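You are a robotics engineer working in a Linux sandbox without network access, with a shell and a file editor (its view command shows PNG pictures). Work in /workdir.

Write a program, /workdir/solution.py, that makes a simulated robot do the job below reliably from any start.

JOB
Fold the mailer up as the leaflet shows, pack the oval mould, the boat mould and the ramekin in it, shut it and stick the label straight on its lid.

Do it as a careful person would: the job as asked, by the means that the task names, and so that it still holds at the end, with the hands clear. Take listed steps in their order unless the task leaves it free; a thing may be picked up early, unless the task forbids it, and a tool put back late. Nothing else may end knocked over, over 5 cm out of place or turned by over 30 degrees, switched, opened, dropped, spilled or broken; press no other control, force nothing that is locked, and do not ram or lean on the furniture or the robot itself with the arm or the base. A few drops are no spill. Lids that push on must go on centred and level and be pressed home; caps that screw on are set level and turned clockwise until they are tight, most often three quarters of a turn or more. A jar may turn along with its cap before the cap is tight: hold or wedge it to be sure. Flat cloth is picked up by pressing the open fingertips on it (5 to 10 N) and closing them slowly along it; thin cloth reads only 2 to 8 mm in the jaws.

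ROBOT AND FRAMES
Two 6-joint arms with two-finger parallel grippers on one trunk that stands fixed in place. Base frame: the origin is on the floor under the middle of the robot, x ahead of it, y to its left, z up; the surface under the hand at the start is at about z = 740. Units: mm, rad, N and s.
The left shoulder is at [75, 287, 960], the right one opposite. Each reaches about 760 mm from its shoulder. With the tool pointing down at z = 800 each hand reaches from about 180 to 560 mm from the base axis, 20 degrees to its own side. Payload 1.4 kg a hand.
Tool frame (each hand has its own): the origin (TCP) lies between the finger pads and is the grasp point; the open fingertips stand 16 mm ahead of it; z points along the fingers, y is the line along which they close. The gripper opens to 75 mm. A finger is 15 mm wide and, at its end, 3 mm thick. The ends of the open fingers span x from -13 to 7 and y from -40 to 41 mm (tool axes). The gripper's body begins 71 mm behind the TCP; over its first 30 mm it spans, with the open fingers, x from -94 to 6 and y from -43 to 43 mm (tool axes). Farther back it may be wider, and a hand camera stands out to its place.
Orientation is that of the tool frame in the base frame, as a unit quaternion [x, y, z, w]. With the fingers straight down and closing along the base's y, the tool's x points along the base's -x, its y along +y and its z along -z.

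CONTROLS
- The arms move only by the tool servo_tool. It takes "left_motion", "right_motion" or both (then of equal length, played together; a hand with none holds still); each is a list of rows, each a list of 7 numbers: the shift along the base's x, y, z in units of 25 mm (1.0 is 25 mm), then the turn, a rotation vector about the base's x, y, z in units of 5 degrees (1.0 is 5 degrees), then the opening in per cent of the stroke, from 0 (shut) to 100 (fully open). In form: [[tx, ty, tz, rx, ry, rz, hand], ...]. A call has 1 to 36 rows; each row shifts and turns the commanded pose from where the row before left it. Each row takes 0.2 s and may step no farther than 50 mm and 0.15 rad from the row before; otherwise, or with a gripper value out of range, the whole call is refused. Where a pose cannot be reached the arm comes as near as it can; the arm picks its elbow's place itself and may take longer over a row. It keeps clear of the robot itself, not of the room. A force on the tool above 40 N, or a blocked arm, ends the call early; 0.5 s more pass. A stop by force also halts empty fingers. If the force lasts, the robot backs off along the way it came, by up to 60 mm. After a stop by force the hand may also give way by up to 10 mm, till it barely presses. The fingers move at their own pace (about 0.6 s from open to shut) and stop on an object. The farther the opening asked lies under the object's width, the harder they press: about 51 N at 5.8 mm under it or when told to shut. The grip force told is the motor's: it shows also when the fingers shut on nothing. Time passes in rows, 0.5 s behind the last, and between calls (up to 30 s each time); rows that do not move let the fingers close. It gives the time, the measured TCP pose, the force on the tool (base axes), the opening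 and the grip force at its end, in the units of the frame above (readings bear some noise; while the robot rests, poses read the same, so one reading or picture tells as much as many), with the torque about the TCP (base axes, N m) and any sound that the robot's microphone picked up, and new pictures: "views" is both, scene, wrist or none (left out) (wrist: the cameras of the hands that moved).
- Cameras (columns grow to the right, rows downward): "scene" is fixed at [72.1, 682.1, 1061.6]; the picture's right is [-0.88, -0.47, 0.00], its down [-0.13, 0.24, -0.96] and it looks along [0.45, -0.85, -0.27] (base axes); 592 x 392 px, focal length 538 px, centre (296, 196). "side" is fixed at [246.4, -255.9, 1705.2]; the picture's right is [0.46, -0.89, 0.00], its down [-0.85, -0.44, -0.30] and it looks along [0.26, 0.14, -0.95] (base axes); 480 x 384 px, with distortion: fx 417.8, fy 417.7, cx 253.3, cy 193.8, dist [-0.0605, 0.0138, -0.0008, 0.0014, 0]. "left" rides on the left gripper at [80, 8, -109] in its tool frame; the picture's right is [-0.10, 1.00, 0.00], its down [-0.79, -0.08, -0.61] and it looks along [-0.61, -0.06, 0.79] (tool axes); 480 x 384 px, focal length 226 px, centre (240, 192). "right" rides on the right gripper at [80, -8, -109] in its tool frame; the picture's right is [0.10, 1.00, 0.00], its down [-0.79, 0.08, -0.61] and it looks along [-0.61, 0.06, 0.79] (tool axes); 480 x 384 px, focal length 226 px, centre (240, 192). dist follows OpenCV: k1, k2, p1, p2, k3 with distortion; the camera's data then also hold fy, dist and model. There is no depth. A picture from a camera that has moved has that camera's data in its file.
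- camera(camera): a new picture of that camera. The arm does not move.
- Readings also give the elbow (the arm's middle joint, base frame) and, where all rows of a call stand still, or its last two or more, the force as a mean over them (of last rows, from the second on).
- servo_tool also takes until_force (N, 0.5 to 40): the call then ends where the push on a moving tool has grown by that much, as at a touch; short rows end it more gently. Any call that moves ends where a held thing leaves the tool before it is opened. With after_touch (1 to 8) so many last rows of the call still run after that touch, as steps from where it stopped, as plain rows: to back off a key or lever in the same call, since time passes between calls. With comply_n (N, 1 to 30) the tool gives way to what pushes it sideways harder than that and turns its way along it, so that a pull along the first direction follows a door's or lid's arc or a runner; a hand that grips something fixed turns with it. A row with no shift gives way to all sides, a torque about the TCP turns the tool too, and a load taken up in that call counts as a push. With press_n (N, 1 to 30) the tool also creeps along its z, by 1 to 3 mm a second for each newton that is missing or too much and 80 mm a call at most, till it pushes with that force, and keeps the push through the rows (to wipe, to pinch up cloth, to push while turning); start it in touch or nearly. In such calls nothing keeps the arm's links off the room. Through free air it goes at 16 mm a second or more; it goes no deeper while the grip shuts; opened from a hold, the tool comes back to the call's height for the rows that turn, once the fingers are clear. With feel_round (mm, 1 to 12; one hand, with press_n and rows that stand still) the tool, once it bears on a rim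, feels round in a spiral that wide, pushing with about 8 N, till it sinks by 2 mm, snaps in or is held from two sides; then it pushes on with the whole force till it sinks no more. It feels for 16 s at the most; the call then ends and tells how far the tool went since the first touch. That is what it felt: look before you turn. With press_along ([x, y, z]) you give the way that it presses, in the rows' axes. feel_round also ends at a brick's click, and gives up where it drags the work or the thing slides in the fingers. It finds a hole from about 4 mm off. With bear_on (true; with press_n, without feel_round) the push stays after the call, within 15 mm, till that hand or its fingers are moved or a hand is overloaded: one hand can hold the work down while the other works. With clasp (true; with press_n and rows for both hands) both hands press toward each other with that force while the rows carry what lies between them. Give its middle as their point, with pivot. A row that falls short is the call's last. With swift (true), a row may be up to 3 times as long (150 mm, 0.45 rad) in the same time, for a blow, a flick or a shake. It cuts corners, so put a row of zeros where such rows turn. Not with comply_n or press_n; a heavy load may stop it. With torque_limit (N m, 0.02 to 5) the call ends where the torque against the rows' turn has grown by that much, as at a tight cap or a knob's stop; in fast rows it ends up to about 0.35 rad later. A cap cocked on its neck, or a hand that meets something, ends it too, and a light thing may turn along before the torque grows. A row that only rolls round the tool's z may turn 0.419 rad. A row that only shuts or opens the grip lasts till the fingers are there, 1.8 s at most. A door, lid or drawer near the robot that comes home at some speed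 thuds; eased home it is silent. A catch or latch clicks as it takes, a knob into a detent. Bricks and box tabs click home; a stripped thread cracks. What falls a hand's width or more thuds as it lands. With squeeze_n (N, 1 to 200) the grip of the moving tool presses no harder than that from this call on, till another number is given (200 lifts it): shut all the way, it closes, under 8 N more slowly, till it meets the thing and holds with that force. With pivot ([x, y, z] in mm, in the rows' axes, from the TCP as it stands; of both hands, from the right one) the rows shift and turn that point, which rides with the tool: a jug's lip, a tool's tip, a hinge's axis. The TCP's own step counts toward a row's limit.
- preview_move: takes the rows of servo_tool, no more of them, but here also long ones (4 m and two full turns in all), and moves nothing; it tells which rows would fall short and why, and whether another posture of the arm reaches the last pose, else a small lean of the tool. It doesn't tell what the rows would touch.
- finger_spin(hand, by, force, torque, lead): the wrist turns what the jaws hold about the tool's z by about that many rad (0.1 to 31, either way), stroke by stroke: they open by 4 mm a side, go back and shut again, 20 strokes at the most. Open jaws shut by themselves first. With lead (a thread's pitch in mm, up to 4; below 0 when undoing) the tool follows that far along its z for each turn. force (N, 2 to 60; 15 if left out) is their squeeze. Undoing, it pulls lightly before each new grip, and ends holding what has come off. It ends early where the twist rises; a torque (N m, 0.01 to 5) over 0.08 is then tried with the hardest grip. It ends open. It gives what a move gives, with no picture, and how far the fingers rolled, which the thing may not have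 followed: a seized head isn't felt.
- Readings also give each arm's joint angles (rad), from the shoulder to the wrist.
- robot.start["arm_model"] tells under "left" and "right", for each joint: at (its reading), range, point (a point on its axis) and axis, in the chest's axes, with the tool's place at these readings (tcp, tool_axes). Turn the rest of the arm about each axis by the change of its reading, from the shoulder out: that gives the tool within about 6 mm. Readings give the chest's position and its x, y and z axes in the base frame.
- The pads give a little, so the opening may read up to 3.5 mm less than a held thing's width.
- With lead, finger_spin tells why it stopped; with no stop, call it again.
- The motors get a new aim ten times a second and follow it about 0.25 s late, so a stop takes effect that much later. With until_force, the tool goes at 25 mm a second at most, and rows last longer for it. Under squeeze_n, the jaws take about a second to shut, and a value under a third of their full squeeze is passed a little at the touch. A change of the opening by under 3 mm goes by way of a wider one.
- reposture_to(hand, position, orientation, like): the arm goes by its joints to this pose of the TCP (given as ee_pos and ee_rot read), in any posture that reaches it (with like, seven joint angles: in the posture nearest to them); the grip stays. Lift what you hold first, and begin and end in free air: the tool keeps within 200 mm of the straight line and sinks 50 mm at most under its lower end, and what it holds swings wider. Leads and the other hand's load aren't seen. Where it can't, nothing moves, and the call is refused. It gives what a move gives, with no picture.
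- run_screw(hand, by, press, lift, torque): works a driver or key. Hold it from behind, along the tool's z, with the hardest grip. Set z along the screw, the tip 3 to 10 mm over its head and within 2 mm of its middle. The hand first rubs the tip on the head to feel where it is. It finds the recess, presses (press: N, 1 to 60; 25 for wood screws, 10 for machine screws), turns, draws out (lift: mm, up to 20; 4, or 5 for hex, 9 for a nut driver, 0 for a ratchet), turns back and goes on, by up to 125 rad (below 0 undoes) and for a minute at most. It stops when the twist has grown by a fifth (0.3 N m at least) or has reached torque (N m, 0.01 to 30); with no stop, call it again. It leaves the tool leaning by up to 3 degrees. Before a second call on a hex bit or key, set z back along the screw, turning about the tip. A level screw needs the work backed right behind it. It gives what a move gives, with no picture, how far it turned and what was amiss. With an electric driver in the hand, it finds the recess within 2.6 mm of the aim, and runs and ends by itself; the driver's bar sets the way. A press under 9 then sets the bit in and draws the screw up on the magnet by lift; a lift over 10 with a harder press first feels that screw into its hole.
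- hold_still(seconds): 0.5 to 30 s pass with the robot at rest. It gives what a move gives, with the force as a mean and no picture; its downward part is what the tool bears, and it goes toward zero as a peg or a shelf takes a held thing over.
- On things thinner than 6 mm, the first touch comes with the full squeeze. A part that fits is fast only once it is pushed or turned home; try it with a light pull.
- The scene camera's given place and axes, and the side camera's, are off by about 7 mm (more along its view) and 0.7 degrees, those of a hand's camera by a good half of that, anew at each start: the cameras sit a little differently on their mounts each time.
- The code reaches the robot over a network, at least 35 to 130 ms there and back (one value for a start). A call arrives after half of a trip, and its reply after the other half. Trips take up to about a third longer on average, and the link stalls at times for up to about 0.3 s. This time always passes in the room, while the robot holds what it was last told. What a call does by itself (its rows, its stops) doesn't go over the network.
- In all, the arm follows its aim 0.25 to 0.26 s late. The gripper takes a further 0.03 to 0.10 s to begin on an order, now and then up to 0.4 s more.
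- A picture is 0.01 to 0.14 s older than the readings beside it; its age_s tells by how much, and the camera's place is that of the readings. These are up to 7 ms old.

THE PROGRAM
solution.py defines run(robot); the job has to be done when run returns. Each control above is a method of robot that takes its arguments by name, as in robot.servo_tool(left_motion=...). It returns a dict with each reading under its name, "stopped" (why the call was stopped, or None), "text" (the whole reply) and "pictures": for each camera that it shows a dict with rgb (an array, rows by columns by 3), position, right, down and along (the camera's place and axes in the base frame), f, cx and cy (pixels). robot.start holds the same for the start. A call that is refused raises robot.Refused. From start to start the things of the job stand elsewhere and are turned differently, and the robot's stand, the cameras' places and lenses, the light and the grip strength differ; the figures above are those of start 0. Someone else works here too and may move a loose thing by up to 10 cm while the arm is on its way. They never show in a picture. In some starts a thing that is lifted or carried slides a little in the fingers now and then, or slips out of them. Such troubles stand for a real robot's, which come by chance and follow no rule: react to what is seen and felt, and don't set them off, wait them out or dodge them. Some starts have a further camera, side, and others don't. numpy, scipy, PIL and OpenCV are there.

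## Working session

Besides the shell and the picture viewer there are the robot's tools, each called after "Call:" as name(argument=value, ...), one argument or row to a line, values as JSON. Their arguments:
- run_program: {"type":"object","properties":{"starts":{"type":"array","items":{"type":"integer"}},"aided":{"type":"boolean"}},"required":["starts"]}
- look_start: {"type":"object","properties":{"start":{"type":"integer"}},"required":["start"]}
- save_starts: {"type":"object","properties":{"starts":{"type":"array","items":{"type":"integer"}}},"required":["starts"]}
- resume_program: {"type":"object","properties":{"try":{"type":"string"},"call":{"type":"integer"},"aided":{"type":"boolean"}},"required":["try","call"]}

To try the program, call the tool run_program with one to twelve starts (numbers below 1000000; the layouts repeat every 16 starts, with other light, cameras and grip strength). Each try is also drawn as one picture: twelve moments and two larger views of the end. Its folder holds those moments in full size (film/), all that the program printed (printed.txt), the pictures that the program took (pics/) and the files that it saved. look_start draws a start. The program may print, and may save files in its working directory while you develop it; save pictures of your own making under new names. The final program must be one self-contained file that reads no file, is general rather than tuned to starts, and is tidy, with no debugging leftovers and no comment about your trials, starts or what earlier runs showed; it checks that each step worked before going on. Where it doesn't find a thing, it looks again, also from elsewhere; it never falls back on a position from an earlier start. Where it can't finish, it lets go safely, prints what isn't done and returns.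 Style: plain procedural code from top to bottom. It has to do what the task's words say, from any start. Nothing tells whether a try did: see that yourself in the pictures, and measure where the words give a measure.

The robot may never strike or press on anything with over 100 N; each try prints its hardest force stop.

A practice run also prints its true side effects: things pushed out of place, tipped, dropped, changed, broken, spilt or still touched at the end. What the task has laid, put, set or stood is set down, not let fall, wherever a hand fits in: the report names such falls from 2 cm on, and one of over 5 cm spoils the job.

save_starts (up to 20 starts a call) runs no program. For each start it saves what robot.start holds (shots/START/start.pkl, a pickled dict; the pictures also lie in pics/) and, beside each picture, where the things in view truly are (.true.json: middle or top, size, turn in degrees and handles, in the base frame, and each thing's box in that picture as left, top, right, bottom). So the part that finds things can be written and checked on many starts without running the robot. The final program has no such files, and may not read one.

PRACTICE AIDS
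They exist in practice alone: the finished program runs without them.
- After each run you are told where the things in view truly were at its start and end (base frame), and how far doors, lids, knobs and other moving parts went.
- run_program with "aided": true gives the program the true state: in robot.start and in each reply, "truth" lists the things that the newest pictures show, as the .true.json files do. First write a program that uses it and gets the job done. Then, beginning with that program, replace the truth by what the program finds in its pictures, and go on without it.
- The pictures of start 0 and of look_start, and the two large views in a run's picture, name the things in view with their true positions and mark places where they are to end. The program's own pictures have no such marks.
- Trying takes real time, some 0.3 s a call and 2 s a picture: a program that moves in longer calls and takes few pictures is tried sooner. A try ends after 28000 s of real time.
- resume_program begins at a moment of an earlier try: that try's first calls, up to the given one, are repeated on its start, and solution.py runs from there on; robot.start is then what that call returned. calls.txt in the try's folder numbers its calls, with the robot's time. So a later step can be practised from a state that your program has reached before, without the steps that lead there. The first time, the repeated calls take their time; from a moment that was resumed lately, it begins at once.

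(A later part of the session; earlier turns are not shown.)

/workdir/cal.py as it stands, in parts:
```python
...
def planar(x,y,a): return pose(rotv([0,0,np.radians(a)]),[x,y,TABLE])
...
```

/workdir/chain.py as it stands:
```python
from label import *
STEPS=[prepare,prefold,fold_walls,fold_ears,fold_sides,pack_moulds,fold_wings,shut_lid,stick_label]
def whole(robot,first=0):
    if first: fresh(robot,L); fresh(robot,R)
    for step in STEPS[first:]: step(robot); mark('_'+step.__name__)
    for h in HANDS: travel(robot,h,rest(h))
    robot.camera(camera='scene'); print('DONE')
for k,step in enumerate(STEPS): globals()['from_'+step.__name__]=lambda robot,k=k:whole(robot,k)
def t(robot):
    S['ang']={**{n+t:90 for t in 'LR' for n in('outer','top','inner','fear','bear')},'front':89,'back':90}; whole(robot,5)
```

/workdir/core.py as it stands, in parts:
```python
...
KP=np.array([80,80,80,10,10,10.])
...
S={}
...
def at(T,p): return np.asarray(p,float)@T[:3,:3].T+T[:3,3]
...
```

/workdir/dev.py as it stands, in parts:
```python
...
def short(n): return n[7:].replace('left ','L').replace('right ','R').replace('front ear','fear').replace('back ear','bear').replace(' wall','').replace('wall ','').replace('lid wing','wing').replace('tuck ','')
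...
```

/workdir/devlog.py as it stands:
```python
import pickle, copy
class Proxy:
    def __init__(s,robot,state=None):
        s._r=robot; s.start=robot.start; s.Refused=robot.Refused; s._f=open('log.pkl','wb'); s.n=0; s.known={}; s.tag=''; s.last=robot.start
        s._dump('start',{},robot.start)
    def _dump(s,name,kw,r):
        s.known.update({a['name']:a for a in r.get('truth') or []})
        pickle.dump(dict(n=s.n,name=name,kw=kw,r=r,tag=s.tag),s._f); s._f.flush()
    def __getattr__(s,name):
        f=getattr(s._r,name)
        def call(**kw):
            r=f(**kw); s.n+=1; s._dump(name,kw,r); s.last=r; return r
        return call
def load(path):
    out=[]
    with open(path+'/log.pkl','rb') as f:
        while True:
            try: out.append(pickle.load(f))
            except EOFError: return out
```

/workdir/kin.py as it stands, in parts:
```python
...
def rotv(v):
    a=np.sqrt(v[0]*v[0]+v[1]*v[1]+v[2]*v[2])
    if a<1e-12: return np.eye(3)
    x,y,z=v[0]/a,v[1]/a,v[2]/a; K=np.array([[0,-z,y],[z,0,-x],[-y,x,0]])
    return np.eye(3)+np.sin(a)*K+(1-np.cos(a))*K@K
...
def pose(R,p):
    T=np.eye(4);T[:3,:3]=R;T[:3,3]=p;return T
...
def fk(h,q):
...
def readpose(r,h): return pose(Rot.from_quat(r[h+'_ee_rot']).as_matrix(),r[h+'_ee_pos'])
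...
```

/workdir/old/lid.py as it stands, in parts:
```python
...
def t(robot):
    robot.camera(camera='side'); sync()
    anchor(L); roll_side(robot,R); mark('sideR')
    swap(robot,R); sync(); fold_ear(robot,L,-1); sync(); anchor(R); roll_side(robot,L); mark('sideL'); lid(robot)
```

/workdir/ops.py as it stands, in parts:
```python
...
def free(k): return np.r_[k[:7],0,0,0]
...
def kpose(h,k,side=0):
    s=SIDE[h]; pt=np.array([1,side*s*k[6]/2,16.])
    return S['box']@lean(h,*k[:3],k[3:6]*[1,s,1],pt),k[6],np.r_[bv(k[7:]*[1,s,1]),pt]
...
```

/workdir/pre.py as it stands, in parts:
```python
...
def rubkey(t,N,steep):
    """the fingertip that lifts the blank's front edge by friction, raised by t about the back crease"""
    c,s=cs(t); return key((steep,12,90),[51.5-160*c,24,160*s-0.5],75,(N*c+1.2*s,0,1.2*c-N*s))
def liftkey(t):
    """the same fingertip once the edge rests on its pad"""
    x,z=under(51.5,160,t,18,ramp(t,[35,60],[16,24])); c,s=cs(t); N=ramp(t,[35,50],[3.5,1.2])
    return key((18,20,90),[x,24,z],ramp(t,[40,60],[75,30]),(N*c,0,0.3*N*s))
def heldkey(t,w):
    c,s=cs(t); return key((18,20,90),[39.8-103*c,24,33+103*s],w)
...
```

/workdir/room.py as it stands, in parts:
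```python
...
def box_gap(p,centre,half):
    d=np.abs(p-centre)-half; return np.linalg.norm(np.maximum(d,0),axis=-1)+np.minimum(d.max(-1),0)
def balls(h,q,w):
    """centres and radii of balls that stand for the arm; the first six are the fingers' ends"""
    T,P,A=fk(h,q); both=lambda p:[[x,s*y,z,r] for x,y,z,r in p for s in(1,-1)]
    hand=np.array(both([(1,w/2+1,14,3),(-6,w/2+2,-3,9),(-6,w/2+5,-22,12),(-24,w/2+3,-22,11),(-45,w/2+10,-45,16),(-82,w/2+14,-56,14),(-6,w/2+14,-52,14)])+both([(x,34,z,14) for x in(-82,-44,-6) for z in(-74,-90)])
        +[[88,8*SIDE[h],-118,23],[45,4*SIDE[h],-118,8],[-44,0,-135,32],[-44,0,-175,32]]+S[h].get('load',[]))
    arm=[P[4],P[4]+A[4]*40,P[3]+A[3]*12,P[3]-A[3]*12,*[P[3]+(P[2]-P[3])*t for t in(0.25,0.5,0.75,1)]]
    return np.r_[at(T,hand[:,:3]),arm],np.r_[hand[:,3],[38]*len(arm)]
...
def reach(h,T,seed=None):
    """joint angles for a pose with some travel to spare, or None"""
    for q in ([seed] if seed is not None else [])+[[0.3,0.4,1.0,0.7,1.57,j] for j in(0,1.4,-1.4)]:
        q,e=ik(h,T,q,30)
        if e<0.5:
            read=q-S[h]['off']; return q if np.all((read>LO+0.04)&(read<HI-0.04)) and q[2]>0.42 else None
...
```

```bash
cd /workdir; cat lid.py | grep -n "def fresh" -A8; cat kin.py; python3 - <<'E'
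import devlog,numpy as np
from kin import *
np.set_printoptions(precision=1,suppress=True,linewidth=200)
for run,h,rng in(('097_start9','left',range(101,110)),('097_start9','right',range(97,101)),('097_start11','left',range(60,68))):
    L=devlog.load('runs/'+run); T=readpose(L[rng[0]-1]['r'],h); t=L[rng[0]-1]['r']['time_s']
    for e in L[rng[0]:rng[-1]+1]:
        rows=e['kw'].get(h+'_motion',[]); ps=[]
        for r in rows: T=pose(rotv(np.radians(np.array(r[3:6])*5))@T[:3,:3],T[:3,3]+25*np.array(r[:3])); ps.append(T[:3,3])
        note=[k[:20]+str(v)[:70] for k,v in e['r'].items() if 'reach' in k]
        print(e['n'],len(rows),round(e['r']['time_s']-t,1),'cmd',T[:3,3],'read-cmd',readpose(e['r'],h)[:3,3]-T[:3,3],note, (ps[5]-ps[-1]) if note and len(ps)>5 else ''); t=e['r']['time_s']
    print()
E
```

```text
80:def fresh(robot,h):
81-    r=robot.hold_still(seconds=0.5); p=np.array(r[h+'_ee_pos'])+[0,0,15]
82-    take(robot.reposture_to(hand=h,position=list(p),orientation=list(r[h+'_ee_rot']),like=list(r[h+'_joint angles'])))
83-    S[h].update(Tc=pose(readpose(r,h)[:3,:3],p),aim=true_pose(h),way=np.zeros(6))
84-def fold_wing(robot,h):
85-    """fold a wing of the lid, which the other hand holds"""
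86-    observe(robot,h)
87-    for _ in range(3):
88-        take_lid(robot,OTHER[h]); bend_wing(robot,h)
import numpy as np
from scipy.spatial.transform import Rotation as Rot
SIDE={'left':1,'right':-1}
LO=np.array([-2.583,-1.535,0.035,-1.535,0.035,-2.059]); HI=np.array([3.019,2.059,3.054,1.535,3.106,2.059])
Q0=np.array([0,0,np.pi/2,0,np.pi/2,0])
def rotv(v):
    a=np.sqrt(v[0]*v[0]+v[1]*v[1]+v[2]*v[2])
    if a<1e-12: return np.eye(3)
    x,y,z=v[0]/a,v[1]/a,v[2]/a; K=np.array([[0,-z,y],[z,0,-x],[-y,x,0]])
    return np.eye(3)+np.sin(a)*K+(1-np.cos(a))*K@K
def logr(R): return Rot.from_matrix(R).as_rotvec()
def pose(R,p):
    T=np.eye(4);T[:3,:3]=R;T[:3,3]=p;return T
def inv(T): return pose(T[:3,:3].T,-T[:3,:3].T@T[:3,3])
def fk(h,q):
    s=SIDE[h]
    P=np.array([[60,0,919.],[80,0,960],[80,0,1224],[325,0,1284],[399,0,1284],[434.3,0,1284]])+[0,300*s,0]
    A=np.array([[0,0,-s],[0,1,0],[0,1,0],[0,1,0],[0,0,s],[-s,0,0.]])
    R=np.eye(3);t=np.zeros(3);Pw=[];Aw=[]
    for j in range(6):
        Pw.append(R@P[j]+t);Aw.append(R@A[j])
        r=rotv(A[j]*(q[j]-Q0[j])); t=t+R@(P[j]-r@P[j]); R=R@r
    T=pose(R@np.array([[0,0,1],[0,1,0],[-1,0,0.]]),R@np.array([565.3,300*s,1240])+t)
    return T,np.array(Pw),np.array(Aw)
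def jac(T,P,A): return np.vstack([np.cross(A,T[:3,3]-P).T,A.T])
def ik(h,Tg,q=None,n=60):
    q=np.array([0.5,0.5,1.2,1.0,1.57,0.]) if q is None else np.array(q,float)
    W=np.array([1,1,1,200,200,200.])
    for i in range(n):
        T,P,A=fk(h,q); e=np.r_[Tg[:3,3]-T[:3,3],logr(Tg[:3,:3]@T[:3,:3].T)]*W
        if np.abs(e).max()<0.02: break
        J=jac(T,P,A)*W[:,None]
        d=np.linalg.solve(J.T@J+100*np.eye(6),J.T@e); d*=min(1,0.4/np.abs(d).max())
        q=np.clip(q+d,LO,HI)
    return q,np.linalg.norm(e)
def six(r,h): return np.delete(np.array(r[h+'_joint angles']),2)
def readpose(r,h): return pose(Rot.from_quat(r[h+'_ee_rot']).as_matrix(),r[h+'_ee_pos'])
def campose(c): return pose(np.column_stack([c['right'],c['down'],c['along']]),c['position'])
101 1 0.8 cmd [306.7 -34.8 775.3] read-cmd [-0.8  1.5 -0.8] [] 
102 1 0.9 cmd [308.7 -39.3 781.3] read-cmd [-2.6  5.4 -7.1] [] 
103 4 1.4 cmd [300.4 -27.8 756.9] read-cmd [ 0.7  0.8 -0.3] [] 
104 7 2.1 cmd [348.4 -36.4 779.7] read-cmd [-28.2   6.4 -17. ] [] 
105 15 2.0 cmd [365.2 -42.9 877.3] read-cmd [-42.3  12.1 -87.5] ['left hand out of rearow 6 (row 6: the arm would meet the other arm; short by 5.0 mm and 0.'] [-10.7  -2.9 -37.9]
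106 13 3.4 cmd [312.  -46.1 812.9] read-cmd [-12.3   5.7 -63.4] [] 
107 4 1.5 cmd [311.  -35.7 775.2] read-cmd [-12.8  -2.9 -28.5] [] 
108 1 0.9 cmd [319.6 -47.  806.5] read-cmd [-20.1   8.3 -58. ] [] 
109 1 0.8 cmd [322.1 -47.6 809.9] read-cmd [-19.7   7.4 -60.5] [] 

97 4 1.4 cmd [489.6 -26.7 760. ] read-cmd [3.  1.4 7.2] [] 
98 1 0.9 cmd [489.  -26.9 758.1] read-cmd [2.8 1.3 7.9] [] 
99 9 1.9 cmd [450.  -86.7 648.2] read-cmd [ 38.7  59.9 102.7] ['right hand out of rerow 6 (row 6: the arm would meet the other arm; short by 12.0 mm and 0'] [11.3 16.1 22.3]
100 0 1.7 cmd [450.  -86.7 648.2] read-cmd [ 38.7  59.9 102.6] [] 

60 1 0.8 cmd [309.   41.7 769.4] read-cmd [-0.3 -0.3 -0.2] [] 
61 4 1.4 cmd [300.9  50.6 753.6] read-cmd [-0.7  0.6 -1.4] [] 
62 7 2.0 cmd [348.6  35.7 773.9] read-cmd [-30.9   8.6 -15.4] [] 
63 15 2.9 cmd [364.2  30.6 857. ] read-cmd [-39.4  14.  -50.5] ['left hand out of rearow 11 (row 11: the arm would meet the other arm; short by 4.0 mm and '] [-10.7  -1.1 -37.3]
64 13 3.3 cmd [312.4  36.1 795.4] read-cmd [ -8.    6.1 -25.9] [] 
65 4 1.4 cmd [309.8  41.7 769. ] read-cmd [ -8.    1.7 -17.8] [] 
66 1 0.8 cmd [317.7  33.4 787.3] read-cmd [-14.5  11.  -35.9] [] 
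67 1 0.8 cmd [320.3  32.8 790.4] read-cmd [-15.   11.5 -35.9] [] 
```

```bash
cd /workdir; grep -v "swing\|creep" runs/097_start15/out.txt | sed 's/ hand out of reach, approached as far as the arm can//' | cut -c1-140 | head -60; cat room.py
```

```text
34 cal 12 [('l', 203, 0.86, 0.7), ('r', 156, 0.74, 1.0), ('l', 161, 0.94, 1.0), ('r', 135, 0.91, 0.5), ('l', 160, 0.83, 1.2), ('l', 180, 0.9
34 table [ 195.3 -482.9] first [311.   37.4]
34 MARK cal
39 spy 0.9222104141483318
39 park [250. 280.] 59.99999999999999
42 pick 35 0.84 [ 0.2 -0.8] -9
45 pick 0 0.79 [0.9 0.1] 3
47 ramekin at [155.7 247.1  11. ] yaw -34 tilt 0 [740.0, 762.0] 28.3
49 ramekin up [156.1 238.5  45. ] yaw -55 tilt 5 [771.0, 799.0] 5.3
54 ramekin parked [127.8 303.3  11. ] yaw 44 tilt 0 [740.0, 762.0] 28.5
57 spy 0.8586428282119911
57 park [490. 220.] -59.99999999999999
60 pick 35 0.92 [1.8 0.8] 0
63 pick 0 0.81 [0.6 1.1] 0
65 boat at [191.7  91.3  11. ] yaw 42 tilt 0 [743.0, 760.0] 27.4
67 boat up [188.9  90.8  45. ] yaw 37 tilt 2 [775.0, 795.0] 2.7
74 boat parked [285.4 119.9   8. ] yaw 85 tilt 0 [740.0, 757.0] 28.0
74 MARK clear
74 MARK _prepare
77 blank [  0.3 -73.7] 33.6
80 NEAR left {'stand': -6}
81 NEAR left {'stand': -6}
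82 NOTE left row 1 (row 1: the arm would meet the robot's body; short by 13.0 mm and 0.017 rad)
82 NEAR left {'stand': -6}
83 NEAR left {'stand': -6}
84 NOTE left row 1 (row 1: the arm would meet the robot's body; short by 3.0 mm and 0.0 rad)
84 NEAR left {'stand': -6}
85 NOTE left row 1 (row 1: the arm would meet the robot's body; short by 3.0 mm and 0.0 rad)
85 NEAR left {'stand': -6}
86 NOTE left row 1 (row 1: the arm would meet the robot's body; short by 19.0 mm and 0.0 rad)
86 NEAR left {'stand': -1}
87 drag [-23.3  -7.9  -0. ] [ 7.7 -4.1 -0. ] [1.8 2.5 0. ] [-2.3  2.   0. ]
88 drag [-11.4  -8.1  -0. ] [ 5.5 -1.7 -0. ] [-0.2  1.8  0. ] [-1.4  1.5  0. ]
89 drag [-1.7 -6.9 -0. ] [ 3.5 -1.7 -0. ] [-1.4  1.   0. ] [-0.8  1.4  0. ]
90 drag [-0.1 -2.9 -0. ] [ 1.4 -2.2 -0. ] [-1.7 -0.1  0. ] [-0.4  1.2  0. ]
95 blank [ -0.7 -70.7] 33.3
98 NEAR left {'stand': -7}
99 NEAR left {'stand': -7}
100 NEAR left {'stand': -7}
101 NOTE left row 1 (row 1: the arm would meet the robot's body; short by 11.0 mm and 0.035 rad)
101 NEAR left {'stand': -7}
102 NOTE left row 1 (row 1: the arm would meet the robot's body; short by 4.0 mm and 0.017 rad)
102 NEAR left {'stand': -7}
103 NOTE left row 1 (row 1: the arm would meet the robot's body; short by 4.0 mm and 0.017 rad)
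103 NEAR left {'stand': -7}
104 NOTE left row 3 (row 3: the arm would meet the robot's body; short by 8.0 mm and 0.017 rad)
104 NEAR left {'stand': -2}
105 drag [-20.7   4.4  -0. ] [10.6  9.2 -0. ] [1.8 2.5 0. ] [-2.3  2.   0. ]
106 drag [-11.2   2.1  -0. ] [11.   8.7 -0. ] [0.3 2.8 0. ] [-1.5  2.7  0. ]
107 drag [-6.6  1.  -0. ] [ 2.3  0.4 -0. ] [-0.5  2.9  0. ] [-0.7  3.3  0. ]
108 drag [-2.5 -0.2 -0. ] [ 2.2 -0.2 -0. ] [-1.  3.  0.] [-0.5  3.3  0. ]
113 blank [-29.  -35.6] 23.7
116 NEAR left {'stand': -18}
117 NEAR left {'stand': -18}
118 NOTE left row 1 (row 1: the arm would meet the robot's body; short by 22.0 mm and 0.087 rad)
118 NEAR left {'stand': -18}
119 NOTE left row 1 (row 1: the arm would meet the robot's body; short by 4.0 mm and 0.017 rad)
119 NEAR left {'stand': -18}
120 NOTE left row 1 (row 1: the arm would meet the robot's body; short by 6.0 mm and 0.017 rad)
120 NEAR left {'stand': -18}
from find import *
def box_gap(p,centre,half):
    d=np.abs(p-centre)-half; return np.linalg.norm(np.maximum(d,0),axis=-1)+np.minimum(d.max(-1),0)
def balls(h,q,w):
    """centres and radii of balls that stand for the arm; the first six are the fingers' ends"""
    T,P,A=fk(h,q); both=lambda p:[[x,s*y,z,r] for x,y,z,r in p for s in(1,-1)]
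    hand=np.array(both([(1,w/2+1,14,3),(-6,w/2+2,-3,9),(-6,w/2+5,-22,12),(-24,w/2+3,-22,11),(-45,w/2+10,-45,16),(-82,w/2+14,-56,14),(-6,w/2+14,-52,14)])+both([(x,34,z,14) for x in(-82,-44,-6) for z in(-74,-90)])
        +[[88,8*SIDE[h],-118,23],[45,4*SIDE[h],-118,8],[-44,0,-135,32],[-44,0,-175,32]]+S[h].get('load',[]))
    arm=[P[4],P[4]+A[4]*40,P[3]+A[3]*12,P[3]-A[3]*12,*[P[3]+(P[2]-P[3])*t for t in(0.25,0.5,0.75,1)]]
    return np.r_[at(T,hand[:,:3]),arm],np.r_[hand[:,3],[38]*len(arm)]
def room_gap(h,q,w,spare=0,parts=False):
    """the arm's least distance from all that stands about; the first balls may be spared the table"""
    c,r=balls(h,q,w); p=at(inv(S['table']),c); gaps=dict(stand=box_gap(c,[0,0,821],[165,435,39])-r,wall=p[:,1]+15-r,table=(box_gap(p,[500,500,-15],[500,500,15])-r)[spare:])
    gaps['leaflet']=np.maximum((398+0.45*p[:,2]-p[:,0])*0.9,p[:,1]-634)-r; gaps['neighbour']=np.max([803-p[:,1],on_grid(S['bare'],c)-5,p[:,2]-30],0)-r
    for name,B in S.get('moulds',{}).items():
        a,b,height=MOULDS[name][:3]
        if name!=S.get('wanted'): gaps[name]=box_gap(at(inv(B),c),0,[a-12,b-12,height-12])-12-r
    if S.get('standing'): p=at(inv(S['box']),c); gaps['box']=box_gap(p,[0,0,30],[55,90,31])-r
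    if S.get('standing') and not S['ang'].get('lid'): gaps['lid']=box_gap(p,[54,0,135],[10,125,78])-r
    if 'label' in S: p=at(inv(S['label']),c); gaps['feeder']=np.minimum(box_gap(p,[45,0,-38],[59,60,38]),box_gap(p,0,[41,29,3]))-r
    return {k:round(float(g.min())) for k,g in gaps.items()} if parts else min(g.min() for g in gaps.values())
def arms_gap(h,q,w,other):
    c,r=balls(h,q,w); return (np.linalg.norm(c[:,None]-other[0],axis=-1)-r[:,None]-other[1]).min()-25
def reach(h,T,seed=None):
    """joint angles for a pose with some travel to spare, or None"""
    for q in ([seed] if seed is not None else [])+[[0.3,0.4,1.0,0.7,1.57,j] for j in(0,1.4,-1.4)]:
        q,e=ik(h,T,q,30)
        if e<0.5:
            read=q-S[h]['off']; return q if np.all((read>LO+0.04)&(read<HI-0.04)) and q[2]>0.42 else None
def margin(h,poses,w):
    least=1e3; q=None
    for T in poses:
        q=reach(h,T,q)
        if q is None: return -1e3
        least=min(least,room_gap(h,q,w,6))
    return least
def between(h,q0,q1):
    n=int(max(np.abs(q1-q0).max()/0.13,np.linalg.norm((fk(h,q0)[0]-fk(h,q1)[0])[:3,3])/35))+1
    return [q0+(q1-q0)*k/n for k in range(1,n+1)]
DETOURS=sorted(([x,y,z] for x in(0,-50,50,-110,110) for y in(0,-60,60,-130,130) for z in(0,25,60,110,170)),key=np.linalg.norm)
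def swing(h,T,grip=None):
    """rows that lead to a pose by turning all joints evenly, with the least detour that keeps the arm clear"""
    w=S[h]['grip'] if grip is None else grip; q0=ik(h,S[h]['aim'],joints(h))[0]; q1=reach(h,T,q0); q1=ik(h,T,q0)[0] if q1 is None else q1
    other=balls(OTHER[h],joints(OTHER[h]),S[OTHER[h]]['grip']); gap=lambda q:min(room_gap(h,q,w),arms_gap(h,q,w,other))
    ends=[(q,gap(q)-3) for q in(q0,q1)]; middle=(q0+q1)/2; best=(-1e9,None)
    for d in DETOURS:
        via=np.clip(ik(h,shifted(fk(h,middle)[0],d),middle,6)[0],LO+0.1,HI-0.1); way=between(h,q0,via)+between(h,via,q1); least=1e9
        for q in way:
            least=min(least,gap(q)-min(18,*[g+20*np.abs(q-end).max() for end,g in ends]))
            if least<best[0]: break
        best=max(best,(least,way),key=lambda b:b[0])
        if least>0: break
    print('swing',h,d,round(best[0]),[round(g) for _,g in ends])
    return [(fk(h,q)[0],w,np.zeros(3)) for q in best[1]+[q1]]
def travel(robot,h,T,grip=None): return play(robot,{h:swing(h,T,grip)})
```

```bash
cd /workdir; cat > t9.py <<'E'
import pickle,sys,numpy as np
from chain import *
import core
names=['tipA','tipB']+['f%d'%i for i in range(12)]+['body%d'%i for i in range(12)]+['cam','stalk','mot1','mot2','w4','w4b','w3a','w3b','fa1','fa2','fa3','elb']
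def cmdq(h,k,side=0):
    T,w,F=kpose(h,k,side); q=reach(h,T); 
    if q is None: return None,w
    Tt,P_,A_=fk(h,q); return q-S[h]['off']+np.cross(A_,at(Tt,F[3:6])-P_)@F[:3]/1000/KP,w
def pair(qL,wL,qR,wR):
    a,ra=balls(L,qL,wL); b,rb=balls(R,qR,wR); d=np.linalg.norm(a[:,None]-b,axis=-1)-ra[:,None]-rb; i,j=np.unravel_index(d.argmin(),d.shape); return round(d.min()),names[i],names[j]
if __name__=='__main__':
  for run in('097_start0','097_start9','097_start11','097_start12','094_start8'):
    try: S.update(pickle.load(open(f'runs/{run}/mark_straight.pkl','rb'))[1])
    except Exception as e: print(run,e); continue
    steep=np.clip((S['box'][0,3]-318)/1.8,4,18); qR,wR=cmdq(R,load(PIN,(0,0,-24)))
    print(run,S['box'][:2,3],np.degrees(S[L]['off']),np.degrees(S[R]['off']))
    print('  ',pair(*cmdq(L,mv(free(rubkey(0,0,steep)),-3,0,70),-1),qR,wR),[pair(*cmdq(L,rubkey(t,5,steep),-1),qR,wR) for t in(0,8,16,25)],[pair(*cmdq(L,liftkey(t),-1),qR,wR) for t in(35,50,62)],pair(*cmdq(L,heldkey(66,25),-1),qR,wR))
E
python3 t9.py
```

```text
097_start0 [381.4  -2.1] [-0.4 -0.5  0.6 -1.2  0.1 -2.6] [ 1.1 -1.1  1.3 -3.5  0.1 -2.4]
   (87, 'f8', 'fa2') [(82, 'f8', 'fa1'), (77, 'f8', 'fa1'), (70, 'f8', 'fa2'), (62, 'f8', 'fa2')] [(69, 'f8', 'fa2'), (70, 'f8', 'fa2'), (68, 'f8', 'fa2')] (67, 'f8', 'fa2')
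097_start9 [386.3 -45.4] [-0.  -1.5  2.7  0.1  0.6  1.1] [-0.4 -0.8  1.6  0.9 -1.7  4.8]
   (48, 'f8', 'fa2') [(56, 'w4b', 'fa3'), (44, 'f8', 'fa2'), (32, 'f8', 'fa2'), (22, 'f8', 'fa2')] [(26, 'f8', 'fa2'), (28, 'f8', 'fa2'), (28, 'f8', 'fa2')] (28, 'f8', 'fa2')
097_start11 [394.6  -5.9] [ 1.5 -0.5  0.3 -4.2  0.   2.2] [-2.5 -0.2  0.3  0.2 -1.4  0.7]
   (62, 'f8', 'fa2') [(61, 'f8', 'fa1'), (55, 'f8', 'fa1'), (49, 'f8', 'fa2'), (42, 'f8', 'fa2')] [(50, 'f8', 'fa2'), (52, 'f8', 'fa2'), (53, 'f8', 'fa2')] (54, 'f8', 'fa2')
097_start12 [388.7   0. ] [-1.2 -0.3  0.8  3.1  2.2 -1.3] [ 1.9 -0.6  0.6 -1.6 -0.9 -1. ]
   (70, 'f8', 'fa2') [(67, 'f8', 'fa2'), (58, 'f8', 'fa2'), (51, 'f8', 'fa2'), (46, 'f8', 'fa2')] [(56, 'f8', 'fa2'), (59, 'f8', 'fa2'), (59, 'f8', 'fa2')] (58, 'f8', 'fa2')
094_start8 [Errno 2] No such file or directory: 'runs/094_start8/mark_straight.pkl'
```

```bash
cd /workdir; cat > t10.py <<'E'
from t9 import *
import itertools
S.update(pickle.load(open(f'runs/097_start9/mark_straight.pkl','rb'))[1])
def panels_gap(h,q,w,t):
    c,r=balls(h,q,w); c=at(inv(S['box']),c)-[51.5,0,0]; co,s=cs(t); u=-c[:,0]*co+c[:,2]*s; n=c[:,0]*s+c[:,2]*co; p=np.c_[u,c[:,1],n]
    return min((box_gap(p,[51,0,0],[53,209,2])-r).min(),(box_gap(p,[130,0,5],[30,132,10])-r).min())
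res=[]
for Y,back,out,spin in itertools.product((24,45),(-25,-10,5),(35,45,55,62),(0,30,60,90)):
    worst=[999]*3
    for x,y in((390,-45),(395,0),(322,40)):
        S['box']=planar(x,y,0); S[L]['off']=S[R]['off']=np.zeros(6); steep=np.clip((x-318)/1.8,4,18)
        k=key((back,out,spin),[92,-Y,3]); qR,wR=cmdq(R,load(k,(0,0,-20)))
        if qR is None: worst=[-99]*3; break
        q0=cmdq(R,k)[0]; g=min(pair(*cmdq(L,mv(kk,y=Y-24),-1),qR,wR)[0] for kk in(rubkey(25,5,steep),liftkey(35)))
        lim=np.degrees(np.minimum(qR-LO,HI-qR).min()); c,r=balls(R,q0,0)
        worst=np.minimum(worst,[g,min(panels_gap(R,q0,0,t) for t in(30,50,68)),lim])
    res.append((worst[0],Y,back,out,spin,np.round(worst[1:]),round((c[6:,2]-r[6:]).min()-740)))
for r in sorted(res,key=lambda r:-r[0])[:22]: print(r)
print([r for r in res if r[1:5]==(24,-10,45,60)])
E
python3 t10.py
```

```text
Traceback (most recent call last):
  File "/workdir/t10.py", line 17, in <module>
    res.append((worst[0],Y,back,out,spin,np.round(worst[1:]),round((c[6:,2]-r[6:]).min()-740)))
                                                                    ^
NameError: name 'c' is not defined
```

```bash
cd /workdir; sed -i 's/^    res.append/    if worst[0]>-99: res.append/' t10.py; python3 t10.py | sed 's/np.float64//g'
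```

```text
((85.0), 45, -10, 62, 0, array([-21.,  27.]), -6)
((84.0), 45, 5, 62, 0, array([-16.,  44.]), 1)
((79.0), 24, 5, 62, 0, array([-16.,  45.]), 1)
((78.0), 24, -10, 62, 0, array([-21.,  29.]), -6)
((78.0), 45, -10, 55, 0, array([-15.,  26.]), 4)
((77.0), 45, -25, 62, 60, array([-7., 24.]), -18)
((75.0), 45, -10, 62, 30, array([-24.,  34.]), 5)
((75.0), 45, 5, 55, 0, array([-25.,  46.]), 13)
((74.0), 45, 5, 62, 30, array([-20.,  47.]), -6)
((72.0), 24, -10, 55, 0, array([-15.,  28.]), 4)
((71.0), 24, -10, 62, 30, array([-24.,  35.]), 5)
((71.0), 24, 5, 55, 0, array([-25.,  47.]), 13)
((70.0), 24, -25, 62, 60, array([-7., 26.]), -18)
((70.0), 45, -10, 62, 60, array([-17.,  42.]), -22)
((69.0), 24, 5, 62, 30, array([-20.,  47.]), -6)
((69.0), 45, -25, 62, 90, array([18., 39.]), -36)
((66.0), 24, -10, 62, 60, array([-17.,  43.]), -22)
((66.0), 45, -10, 55, 30, array([-18.,  32.]), 16)
((65.0), 24, -25, 62, 90, array([18., 40.]), -36)
((63.0), 24, -10, 55, 30, array([-18.,  34.]), 16)
((62.0), 45, 5, 62, 60, array([-19.,  46.]), -30)
((61.0), 45, -10, 55, 60, array([-7., 41.]), -3)
[((43.0), 24, -10, 45, 60, array([ 6., 40.]), 23)]
```

```bash
cd /workdir; sed -i 's/itertools.product((24,45),(-25,-10,5),(35,45,55,62),(0,30,60,90))/itertools.product((24,45,60,70),(-18,-10),(45,50),(50,60,70))/; s/((390,-45),(395,0),(322,40))/((390,-20),(395,0),(322,40))/' t10.py; python3 t10.py | sed 's/np.float64//g' | head -30; cat dry.py | head -30
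```

```text
((63.0), 70, -18, 50, 70, array([13., 26.]), 6)
((63.0), 70, -10, 50, 50, array([-6., 33.]), 17)
((62.0), 60, -10, 50, 50, array([-6., 35.]), 17)
((61.0), 45, -18, 50, 60, array([ 8., 24.]), 12)
((60.0), 60, -18, 50, 70, array([13., 28.]), 6)
((59.0), 45, -10, 50, 50, array([-6., 37.]), 17)
((57.0), 45, -18, 50, 70, array([13., 31.]), 6)
((57.0), 70, -10, 50, 60, array([-0., 36.]), 10)
((56.0), 24, -18, 50, 60, array([ 8., 29.]), 12)
((56.0), 60, -10, 50, 60, array([-0., 38.]), 10)
((55.0), 24, -10, 50, 50, array([-6., 39.]), 17)
((54.0), 45, -10, 50, 60, array([-0., 39.]), 10)
((54.0), 70, -10, 45, 50, array([-0., 28.]), 28)
((53.0), 24, -18, 50, 70, array([13., 34.]), 6)
((53.0), 24, -10, 50, 60, array([-0., 42.]), 10)
((53.0), 60, -10, 45, 50, array([-0., 31.]), 28)
((50.0), 45, -10, 45, 50, array([-0., 34.]), 28)
((50.0), 60, -10, 45, 60, array([ 6., 34.]), 23)
((50.0), 70, -10, 45, 60, array([ 6., 32.]), 23)
((49.0), 70, -10, 50, 70, array([ 8., 39.]), 4)
((48.0), 45, -10, 45, 60, array([ 6., 37.]), 23)
((48.0), 60, -10, 50, 70, array([ 8., 40.]), 4)
[((46.0), 24, -10, 45, 60, array([ 6., 40.]), 23)]
import sys,pickle,builtins,time,traceback,types
import chain,core,dev,room,begin,seen,pack,label,lid,steps,pre,ops,cal,find
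from chain import *
MODS=[sys.modules[n] for n in 'chain core room begin seen pack label lid steps pre ops cal find'.split()]; REP={}
def put(name,f):
    for m in MODS: setattr(m,name,f)
def who():
    f=sys._getframe(2)
    while f.f_code.co_name in('go','run_keys','travel','both','press','push','settle','fplay','carry'): f=f.f_back
    return f.f_code.co_name
def note(k,v): k=(who(),k); REP[k]=min(REP.get(k,1e9),round(v))
def fplay(robot,tracks,*a,**k):
    n=max(map(len,tracks.values())); q={h:joints(h) for h in HANDS}; w={h:S[h]['grip'] for h in HANDS}
    for i in [*range(0,n,2),n-1]:
        for h,t in tracks.items():
            T,w[h],F=t[min(i,len(t)-1)]; q[h],e=ik(h,T,q[h]); read=q[h]-S[h]['off']; over=np.maximum(read-HI,LO-read).max()
            if e>2: note(h[0]+' reach',-e)
            if over>0.01: note(h[0]+' limit',-np.degrees(over))
            for name,g in room_gap(h,q[h],w[h],6,True).items():
                if g<6 and name not in('box','lid'): note(h[0]+' '+name,g)
                if g<-5 and name=='feeder' and 'V' in sys.argv[0]+__import__('os').environ.get('V',''): out(who(),at(inv(S['box'])@T,TIP).round(),g,S['label'][:3,3].round(),round(heading(S['label'])),S['table'][:2,3].round())
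        g=arms_gap(L,q[L],w[L],balls(R,q[R],w[R]))
        if g<0: note('arms',g)
    for h,t in tracks.items():
        S[h].update(q=q[h]-S[h]['off']-sag(h,q[h]),aim=t[-1][0],grip=t[-1][1],F=t[-1][2]); S['r'][h+'_width']=max(t[-1][1],2.5)
    S['heard']=['click']; return S['r']
def fjaw(robot,h,w): S[h]['grip']=w; S['r'][h+'_width']=max(w,2.5); S['heard']=['click']; return w,0
put('play',fplay); put('jaw',fjaw); put('settle',lambda *a:None); put('look',lambda r,h:{}); put('P',lambda *a:None); put('W',lambda:''); put('A',lambda *a:''); put('mark',lambda n:None)
put('sight_box',lambda v:(1,S['box'],S['ang'],None)); put('audit',lambda *a:None); put('fold_seen',lambda v,f,n:S['ang'][n]); put('tinted',lambda v:v); put('keep',lambda *a:None)
put('find_mould',lambda v,n,*a:(1,S['moulds'][n])); put('fit_mould',lambda v,n,B,*a:(B,1)); put('find_label',lambda v:S['label']); put('fit_label',lambda v,B,*a:B if a else None); put('measure_blank',lambda v,B:v.update(C=B,seen=np.eye(4)) or True)
```

```bash
cd /workdir; cat > t11.py <<'E'
import devlog,sys,numpy as np,dev
np.set_printoptions(precision=1,suppress=True,linewidth=200)
L=devlog.load('runs/'+sys.argv[1]); h=sys.argv[2]; names=sys.argv[5:]
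for e in L[int(sys.argv[3]):int(sys.argv[4])+1]:
    r=e['r']; t={dev.short(a['name']):a.get('now',a.get('centre')) for a in r.get('truth') or []}
    print(e['n'],e['name'][:5],len(e['kw'].get(h+'_motion',[])),r.get(h+'_ee_pos'),r.get(h+'_ft_force'),r.get(h+'_width'),r.get(h+'_grip_force'),(r.get('stopped') or '')[:40],*[f'{n}={t[n]}' for n in names if n in t])
E
python3 t11.py 097_start11 left 257 262 front back Lfear Lbear Louter Ltop Linner mailer; python3 t11.py 097_start0 left 273 280 front back Lfear Lbear Louter Ltop Linner mailer; cat lid.py
```

```text
257 servo 10 [374.1, 164.1, 831.1] [4.1, 1.6, -2.1] 0.0 37.0  front=89.8 Lfear=86.7 Lbear=90.1 Louter=55.5 Ltop=7.3 Linner=6.5
258 servo 10 [371.5, 112.5, 847.4] [-4.1, 4.8, -1.0] 0.0 37.5  front=89.4 Lfear=89.2 Lbear=90.1 Louter=87.4 Ltop=6.2 Linner=5.5
259 servo 20 [373.7, 83.7, 807.7] [-0.4, 0.8, 4.9] 56.8 0.4  front=89.2 Lfear=89.5 Lbear=90.1 Louter=89.8 Ltop=80.5 Linner=11.1
260 servo 11 [402.7, 89.4, 802.2] [-9.9, 3.7, 22.4] 33.5 2.2  front=87.0 Lfear=90.9 Lbear=90.8 Louter=90.4 Ltop=87.1 Linner=8.4
261 servo 8 [406.6, 98.4, 802.1] [-1.9, -0.4, 10.6] 10.2 2.2  front=86.6 Lfear=92.3 Lbear=92.9 Louter=90.5 Ltop=96.6 Linner=4.3
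262 servo 3 [405.5, 100.4, 797.5] [-9.0, 4.5, 25.6] 10.4 4.2  front=86.5 Lfear=92.3 Lbear=92.9 Louter=90.5 Ltop=96.7 Linner=4.3
273 servo 10 [384.1, 150.8, 838.5] [5.2, 1.7, -3.3] 0.0 39.1  front=89.3 Lfear=86.1 Lbear=89.9 Louter=51.0 Ltop=7.6 Linner=6.8
274 servo 10 [378.0, 97.8, 855.3] [-3.9, 4.3, 0.6] 0.0 39.4  front=89.5 Lfear=88.7 Lbear=89.9 Louter=81.6 Ltop=7.0 Linner=6.1
275 servo 20 [377.1, 66.2, 811.5] [-0.1, -0.5, 4.5] 57.0 0.5  front=89.5 Lfear=89.5 Lbear=90.0 Louter=89.9 Ltop=83.5 Linner=11.9
276 servo 11 [387.7, 71.7, 779.0] [-0.3, -1.0, 5.2] 32.5 1.0  front=89.6 Lfear=89.4 Lbear=89.9 Louter=89.3 Ltop=98.5 Linner=46.6
277 servo 8 [388.9, 80.6, 778.3] [0.4, 0.5, -0.7] 12.1 8.8 stopped in row 8 (left hand): the held t front=89.5 Lfear=89.7 Lbear=89.7 Louter=90.2 Ltop=70.0 Linner=104.2
278 servo 2 [388.8, 82.1, 778.6] [0.6, -1.0, 0.7] 13.4 0.0 stopped in row 2 (left hand): the held t front=88.7 Lfear=89.5 Lbear=89.5 Louter=89.7 Ltop=70.4 Linner=106.7
279 servo 2 [384.9, 82.2, 776.7] [2.3, -2.0, 3.3] 9.1 16.8  front=89.0 Lfear=89.5 Lbear=89.5 Louter=90.0 Ltop=69.4 Linner=110.6
280 servo 2 [378.3, 84.1, 765.4] [-0.7, -0.4, 9.2] 9.1 16.0  front=89.2 Lfear=89.5 Lbear=89.5 Louter=90.0 Ltop=69.1 Linner=110.9
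from steps import *
def lidpt(lam,r,d,y):
    """a point r along the lid from its crease and d in front of it, the lid being tipped forward by lam"""
    c,s=cs(lam); return np.array([53-r*s-d*c,y,59.1+r*c-d*s])
def steady(o,down,F=np.zeros(3),p=np.zeros(3)):
    """a row that keeps a holding hand where it took hold, bearing down and taking up the other hand's force F at p"""
    T=S[o]['held']; return [(T,0,np.r_[[0,0,-down]-F,TIP,np.cross(p-at(T,TIP),-F)])]
def take_lid(robot,o):
    """the box's frame follows this hand from now on, as if the lid that it pinches stood upright"""
    p=at_box(o); S['box']=S['box']@shifted(np.eye(4),[p[0]+S['r'][o+'_width']/2-53.7,0,0])
    anchor(o); S[o].update(rel=inv(S[o]['held'])@S['box'],way=np.zeros(6),F=np.zeros(3)); play(robot,{o:steady(o,4)})
def creep(robot,h,keyat,hinge,axes,first,last,N,name):
    """bend a panel of the lid step by step with one fingertip, pushing as hard as it takes"""
    o=OTHER[h]; grid=np.linspace(first,last+30,30)
    bearing=lambda p:np.degrees(np.arctan2(-(p-hinge)[0],(p-hinge)[axes]))%360
    table=np.unwrap([bearing(keyat(t)[3:6]) for t in grid],period=360); table-=360*(table[0]>180); goal=first
    for i in range(24):
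        S['box']=true_pose(o)@S[o]['rel']; p=at_box(h,-1); a=np.interp((bearing(p)+90)%360-90,table,grid)
        P('creep',round(a),'r',round(np.hypot(*(p-hinge)[[0,axes]])),'N',round(N,1),p,A(name,'lid'))
        if a>last-5 and goal==last: return
        if i: N=np.clip(N+np.clip((goal-a-4)/8,-1,1),2.5,9)
        goal=min(a+20,last); S[h]['F']=np.zeros(3); tr=[kpose(h,load(keyat(t),keyat(t)[7:]*N),-1) for t in((a+goal)/2,goal,goal)]
        play(robot,{h:tr,o:[steady(o,4,0.8*F[:3]*[1,1,0],at(T,F[3:]))[0] for T,_,F in tr]})
    raise RuntimeError('a wing of the lid does not bend')
def wingkey(w):
    c,s=cs(w); r=ramp(w,[100,150],[36,33]); d=r*s-ramp(w,[0,45,90,135],[8,6,3,1.5])*c; y=77+r*c+ramp(w,[0,90,150],[0,4,2])*s
    gap=ramp(w,[50,85],[0,d+8]) if w<85 else d+ramp(w,[85,150,175],[8,4,-4])
    return key((0,ramp(w,[80,150],[55,74]),90),lidpt(0,47,d,y),max(gap,0),(-c,-s,0))
def bend_wing(robot,h):
    k=free(wingkey(-28)); o=OTHER[h]
    run_keys(robot,h,key((5,45,80),[30,190,150]),mv(k,0,45,25),k,side=-1,step=20,tol=3); P('at',at_box(h,-1))
    run_keys(robot,h,k,free(wingkey(5)),side=-1)
    creep(robot,h,wingkey,lidpt(0,47,0,77),1,0,145,2.5,h[0].upper()+'wing')
    play(robot,{h:path(h,[load(wingkey(w),wingkey(w)[7:]*N) for w,N in((145,3),(160,2),(175,0))],side=-1,still=2),o:steady(o,4)}); P('flat',S['r'][h+'_width'],at_box(h))
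    run_keys(robot,h,*[free(wingkey(w)) for w in(175,150,120,100)],mv(free(wingkey(100)),0,60,25),side=-1,step=15); P('off',W())
TOP=key((2,35,90),lidpt(0,84,0,42))
def grip_top(robot,h):
    for _ in range(3):
        run_keys(robot,h,key((5,40,70),[30,170,210],60),mv(TOP,0,55,80,60),mv(TOP,w=60),step=20,tol=3)
        run_keys(robot,h,mv(TOP,w=60),mv(TOP,w=15),TOP,still=3); P('top',at_box(h),S['r'][h+'_width'],W())
        if on_card(h): return
        ungrip_top(robot,h); observe(robot,h)
    raise RuntimeError('the fingers miss the lid')
def ungrip_top(robot,h):
    k=np.r_[TOP[:3],at_box(h),0,0,0,0]
    run_keys(robot,h,k,mv(k,w=30),mv(k,0,55,80,30),key((5,40,70),[20,170,210],30),step=25)
def flappt(lam,f,rho,off,y):
    c,s=cs(f); return lidpt(lam,100.9+rho*c+off*s,rho*s-off*c,y)
def twistkey(lam,f,w=0,rho=14): return key((lam+f,25,90),flappt(lam,f,rho,0,25),w)
def twist_flap(robot,h):
    log=lambda n:P(n,at_box(h),S['r'][h+'_width'],A('flap','lid','back','Lwing','Rwing'))
    run_keys(robot,h,twistkey(0,0,50,70)+np.r_[0,0,0,0,35,0,0,0,0,0],twistkey(0,0,50),step=20,tol=2)
    run_keys(robot,h,twistkey(0,0,50),twistkey(0,0,15),twistkey(0,0),still=3); log('pinch')
    for a,b in(((0,0),(-15,55)),((-15,55),(-35,114))):
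        run_keys(robot,h,load(twistkey(*a),(0,0,-2)),load(twistkey(*b),(0,0,-2)),still=4); log(b)
    run_keys(robot,h,twistkey(-35,114),twistkey(-24,88),twistkey(-8,61)); log('back')
    run_keys(robot,h,twistkey(-8,61),twistkey(-8,61,30),twistkey(-8,61,30,75)+np.r_[0,0,0,0,28,0,0,0,0,0],step=15); log('off')
def rearkey(lam,r,back,w,n=0,N=0,f=0):
    c,s=cs(lam+f); cl,sl=cs(lam)
    return key((back,45,90),lidpt(lam,r,-1.5,24)+[ramp(lam,[0,40],[4,0]),0,0],w,(-N*c-n*cl,0,-N*s-n*sl))
def roofkey(lam,f,n=0):
    r=ramp(f,[60,90,119],[85,80,72]); d=lidpt(lam,r,-1.5,0)-flappt(lam,f,36,1.5,0); N=max(f-58,0)*0.045
    return rearkey(lam,r,np.degrees(np.arctan2(d[2],d[0])),np.linalg.norm(d),(n*85-N*(36+101*cs(f)[0]))/r,N,f)
def shut(robot,h):
    log=lambda n:P(n,at_box(h,1),at_box(h,-1),S['r'][h+'_width'],A('flap','lid','back','Lwing','Rwing'),at_box(OTHER[h],-1))
    k=rearkey(-24,85,0,75); S['heard']=[]
    run_keys(robot,h,mv(k,0,35,70),mv(k,0,15,25),k,side=1,step=15,tol=2); log('at')
    run_keys(robot,h,k,rearkey(5,85,-5,75,1),side=1); log('on')
    n=push(robot,h,[rearkey(lam,85,ramp(lam,[5,42],[-5,-18]),75,1) for lam in(5,24,42,42)],1.5,side=1,most=5,slack=3,log='tip'); log(n)
    keys=[rearkey(42,85,-18,75,n),rearkey(42,85,-18,48,n),roofkey(42,60,n),roofkey(43,76,n),roofkey(45,92,n),roofkey(48,108,n),roofkey(52,119,n),roofkey(60,119,n),roofkey(67,115,n),rearkey(73,70,24,40,n*1.3),rearkey(82,69,9,54,n+2),rearkey(93,69,5,60,8)]
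    for a,b in zip(keys,keys[1:]): run_keys(robot,h,a,b,side=1,step=6); log(b[3:6])
    run_keys(robot,h,rearkey(85,69,5,60),rearkey(60,69,5,60),key((10,45,90),[-10,130,170],40),side=1,step=15); log(S['heard'])
STRIP=key((10,45,0),[0,85,61],9)
def hold_strip(robot,h):
    run_keys(robot,h,key((15,40,0),[-20,170,150],9),mv(STRIP,0,25,45),mv(STRIP,z=13),side=-1,step=20,tol=1.5)
    run_keys(robot,h,mv(STRIP,z=13),mv(STRIP,z=-1),load(mv(STRIP,z=-1),(0,-1,-10)),side=-1,step=4,still=2); P('strip',at_box(h,-1))
    run_keys(robot,h,load(mv(STRIP,z=-1),(0,-1,-10)),load(mv(STRIP,z=-1),(0,-1.5,-24)),side=-1,still=2); P('strip',at_box(h,-1),S['r'][h+'_ft_force'])
def let_strip(robot,h):
    run_keys(robot,h,load(STRIP,(0,0,-12)),STRIP,mv(STRIP,0,10,15),mv(STRIP,0,60,60),side=-1,step=20)
def fresh(robot,h):
    r=robot.hold_still(seconds=0.5); p=np.array(r[h+'_ee_pos'])+[0,0,15]
    take(robot.reposture_to(hand=h,position=list(p),orientation=list(r[h+'_ee_rot']),like=list(r[h+'_joint angles'])))
    S[h].update(Tc=pose(readpose(r,h)[:3,:3],p),aim=true_pose(h),way=np.zeros(6))
def fold_wing(robot,h):
    """fold a wing of the lid, which the other hand holds"""
    observe(robot,h)
    for _ in range(3):
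        take_lid(robot,OTHER[h]); bend_wing(robot,h)
        if observe(robot,h,**{'wing'+h[0].upper():93})<15: mark('wing'+h[0].upper()); return
    raise RuntimeError('a wing of the lid does not stay in')
def fold_wings(robot):
    locate(robot,R); grip_top(robot,R); fold_wing(robot,L)
    ungrip_top(robot,R); run_keys(robot,R,OUT); locate(robot,L); grip_top(robot,L); fold_wing(robot,R); ungrip_top(robot,L)
def shut_lid(robot):
    locate(robot,L); hold_strip(robot,L); observe(robot,R); mark('strip'); over=key((10,35,80),[45,150,235],50)
    for _ in range(3):
        run_keys(robot,R,OUT,over,step=25); twist_flap(robot,R); run_keys(robot,R,key((30,30,80),[-40,150,220]),step=25)
        if observe(robot,R,flap=58)<25: break
    else: raise RuntimeError('the tuck flap does not stay bent')
    mark('flap'); run_keys(robot,R,OUT,mv(over,35,w=25),step=25); shut(robot,R); let_strip(robot,L); run_keys(robot,L,OUT)
    if observe(robot,R,lid=90,flap=90,wingL=90,wingR=90,back=88)>12: raise RuntimeError('the lid is not shut')
    mark('shut')
```

```bash
cd /workdir; grep -h "NOTE" runs/*/out.txt | sed 's/^[0-9]* //; s/[0-9][0-9.]*/N/g' | sort | uniq -c | sort -rn | cut -c1-220 | head; grep -h "STOP" runs/*/out.txt | sed 's/^[0-9]* //; s/[0-9][0-9.]*/N/g' | sort | uniq -c | sort -rn | cut -c1-200 | head; python3 - <<'E'
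import devlog
for e in devlog.load('runs/097_start11'):
    if e['r'].get('stopped'): print(e['n'],e['r']['stopped'])
E
```

```text
     36 NOTE left hand out of reach, approached as far as the arm can row N (row N: the arm would meet the robot's body; short by N mm and N rad)
     20 NOTE right hand out of reach, approached as far as the arm can row N (row N: the arm would meet the other arm; short by N mm and N rad)
     20 NOTE left hand out of reach, approached as far as the arm can row N (row N: the arm would meet the other arm; short by N mm and N rad)
     17 NOTE right hand out of reach, approached as far as the arm can row N (row N: the arm is stretched; short by N mm and N rad)
      1 NOTE right hand out of reach, approached as far as the arm can row N (row N: the arm would meet the robot's body; short by N mm and N rad)
      1 NOTE right hand out of reach, approached as far as the arm can row N (row N: the arm can't take that pose from this posture; short by N mm and N rad)
     34 STOP stopped in row N (right hand): the held thing left the tool; the comma
     22 STOP stopped in row N (left hand): the held thing left the tool; the comman
      5 STOP stopped in row N (left hand): the force on the tool passed its limit a
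      4 STOP stopped in row N (right hand): the force on the tool passed its limit 
      3 STOP stopped in row N (right hand): the force on the tool passed its limit at N N (the readings are from after the stop); the commanded pose is now the measured one
      3 STOP stopped in row N (left hand): the arm was blocked; the commanded pose is now the measured one
      2 STOP stopped in row N (right hand): the held thing left the tool; the commanded pose is now the measured one
      2 STOP stopped in row N (right hand): the force on the tool passed its limit
      1 STOP stopped in row N (right hand): the arm was blocked; the commanded pose is now the measured one
      1 STOP stopped in row N (right hand): the arm was blocked; the commanded pose
94 stopped in row 2 (left hand): the force on the tool passed its limit at 44 N (the readings are from after the stop); the commanded pose is now the measured one
95 stopped in row 3 (left hand): the force on the tool passed its limit at 43 N (the readings are from after the stop); the commanded pose is now the measured one
96 stopped in row 3 (left hand): the force on the tool passed its limit at 46 N (the readings are from after the stop); the commanded pose is now the measured one
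```

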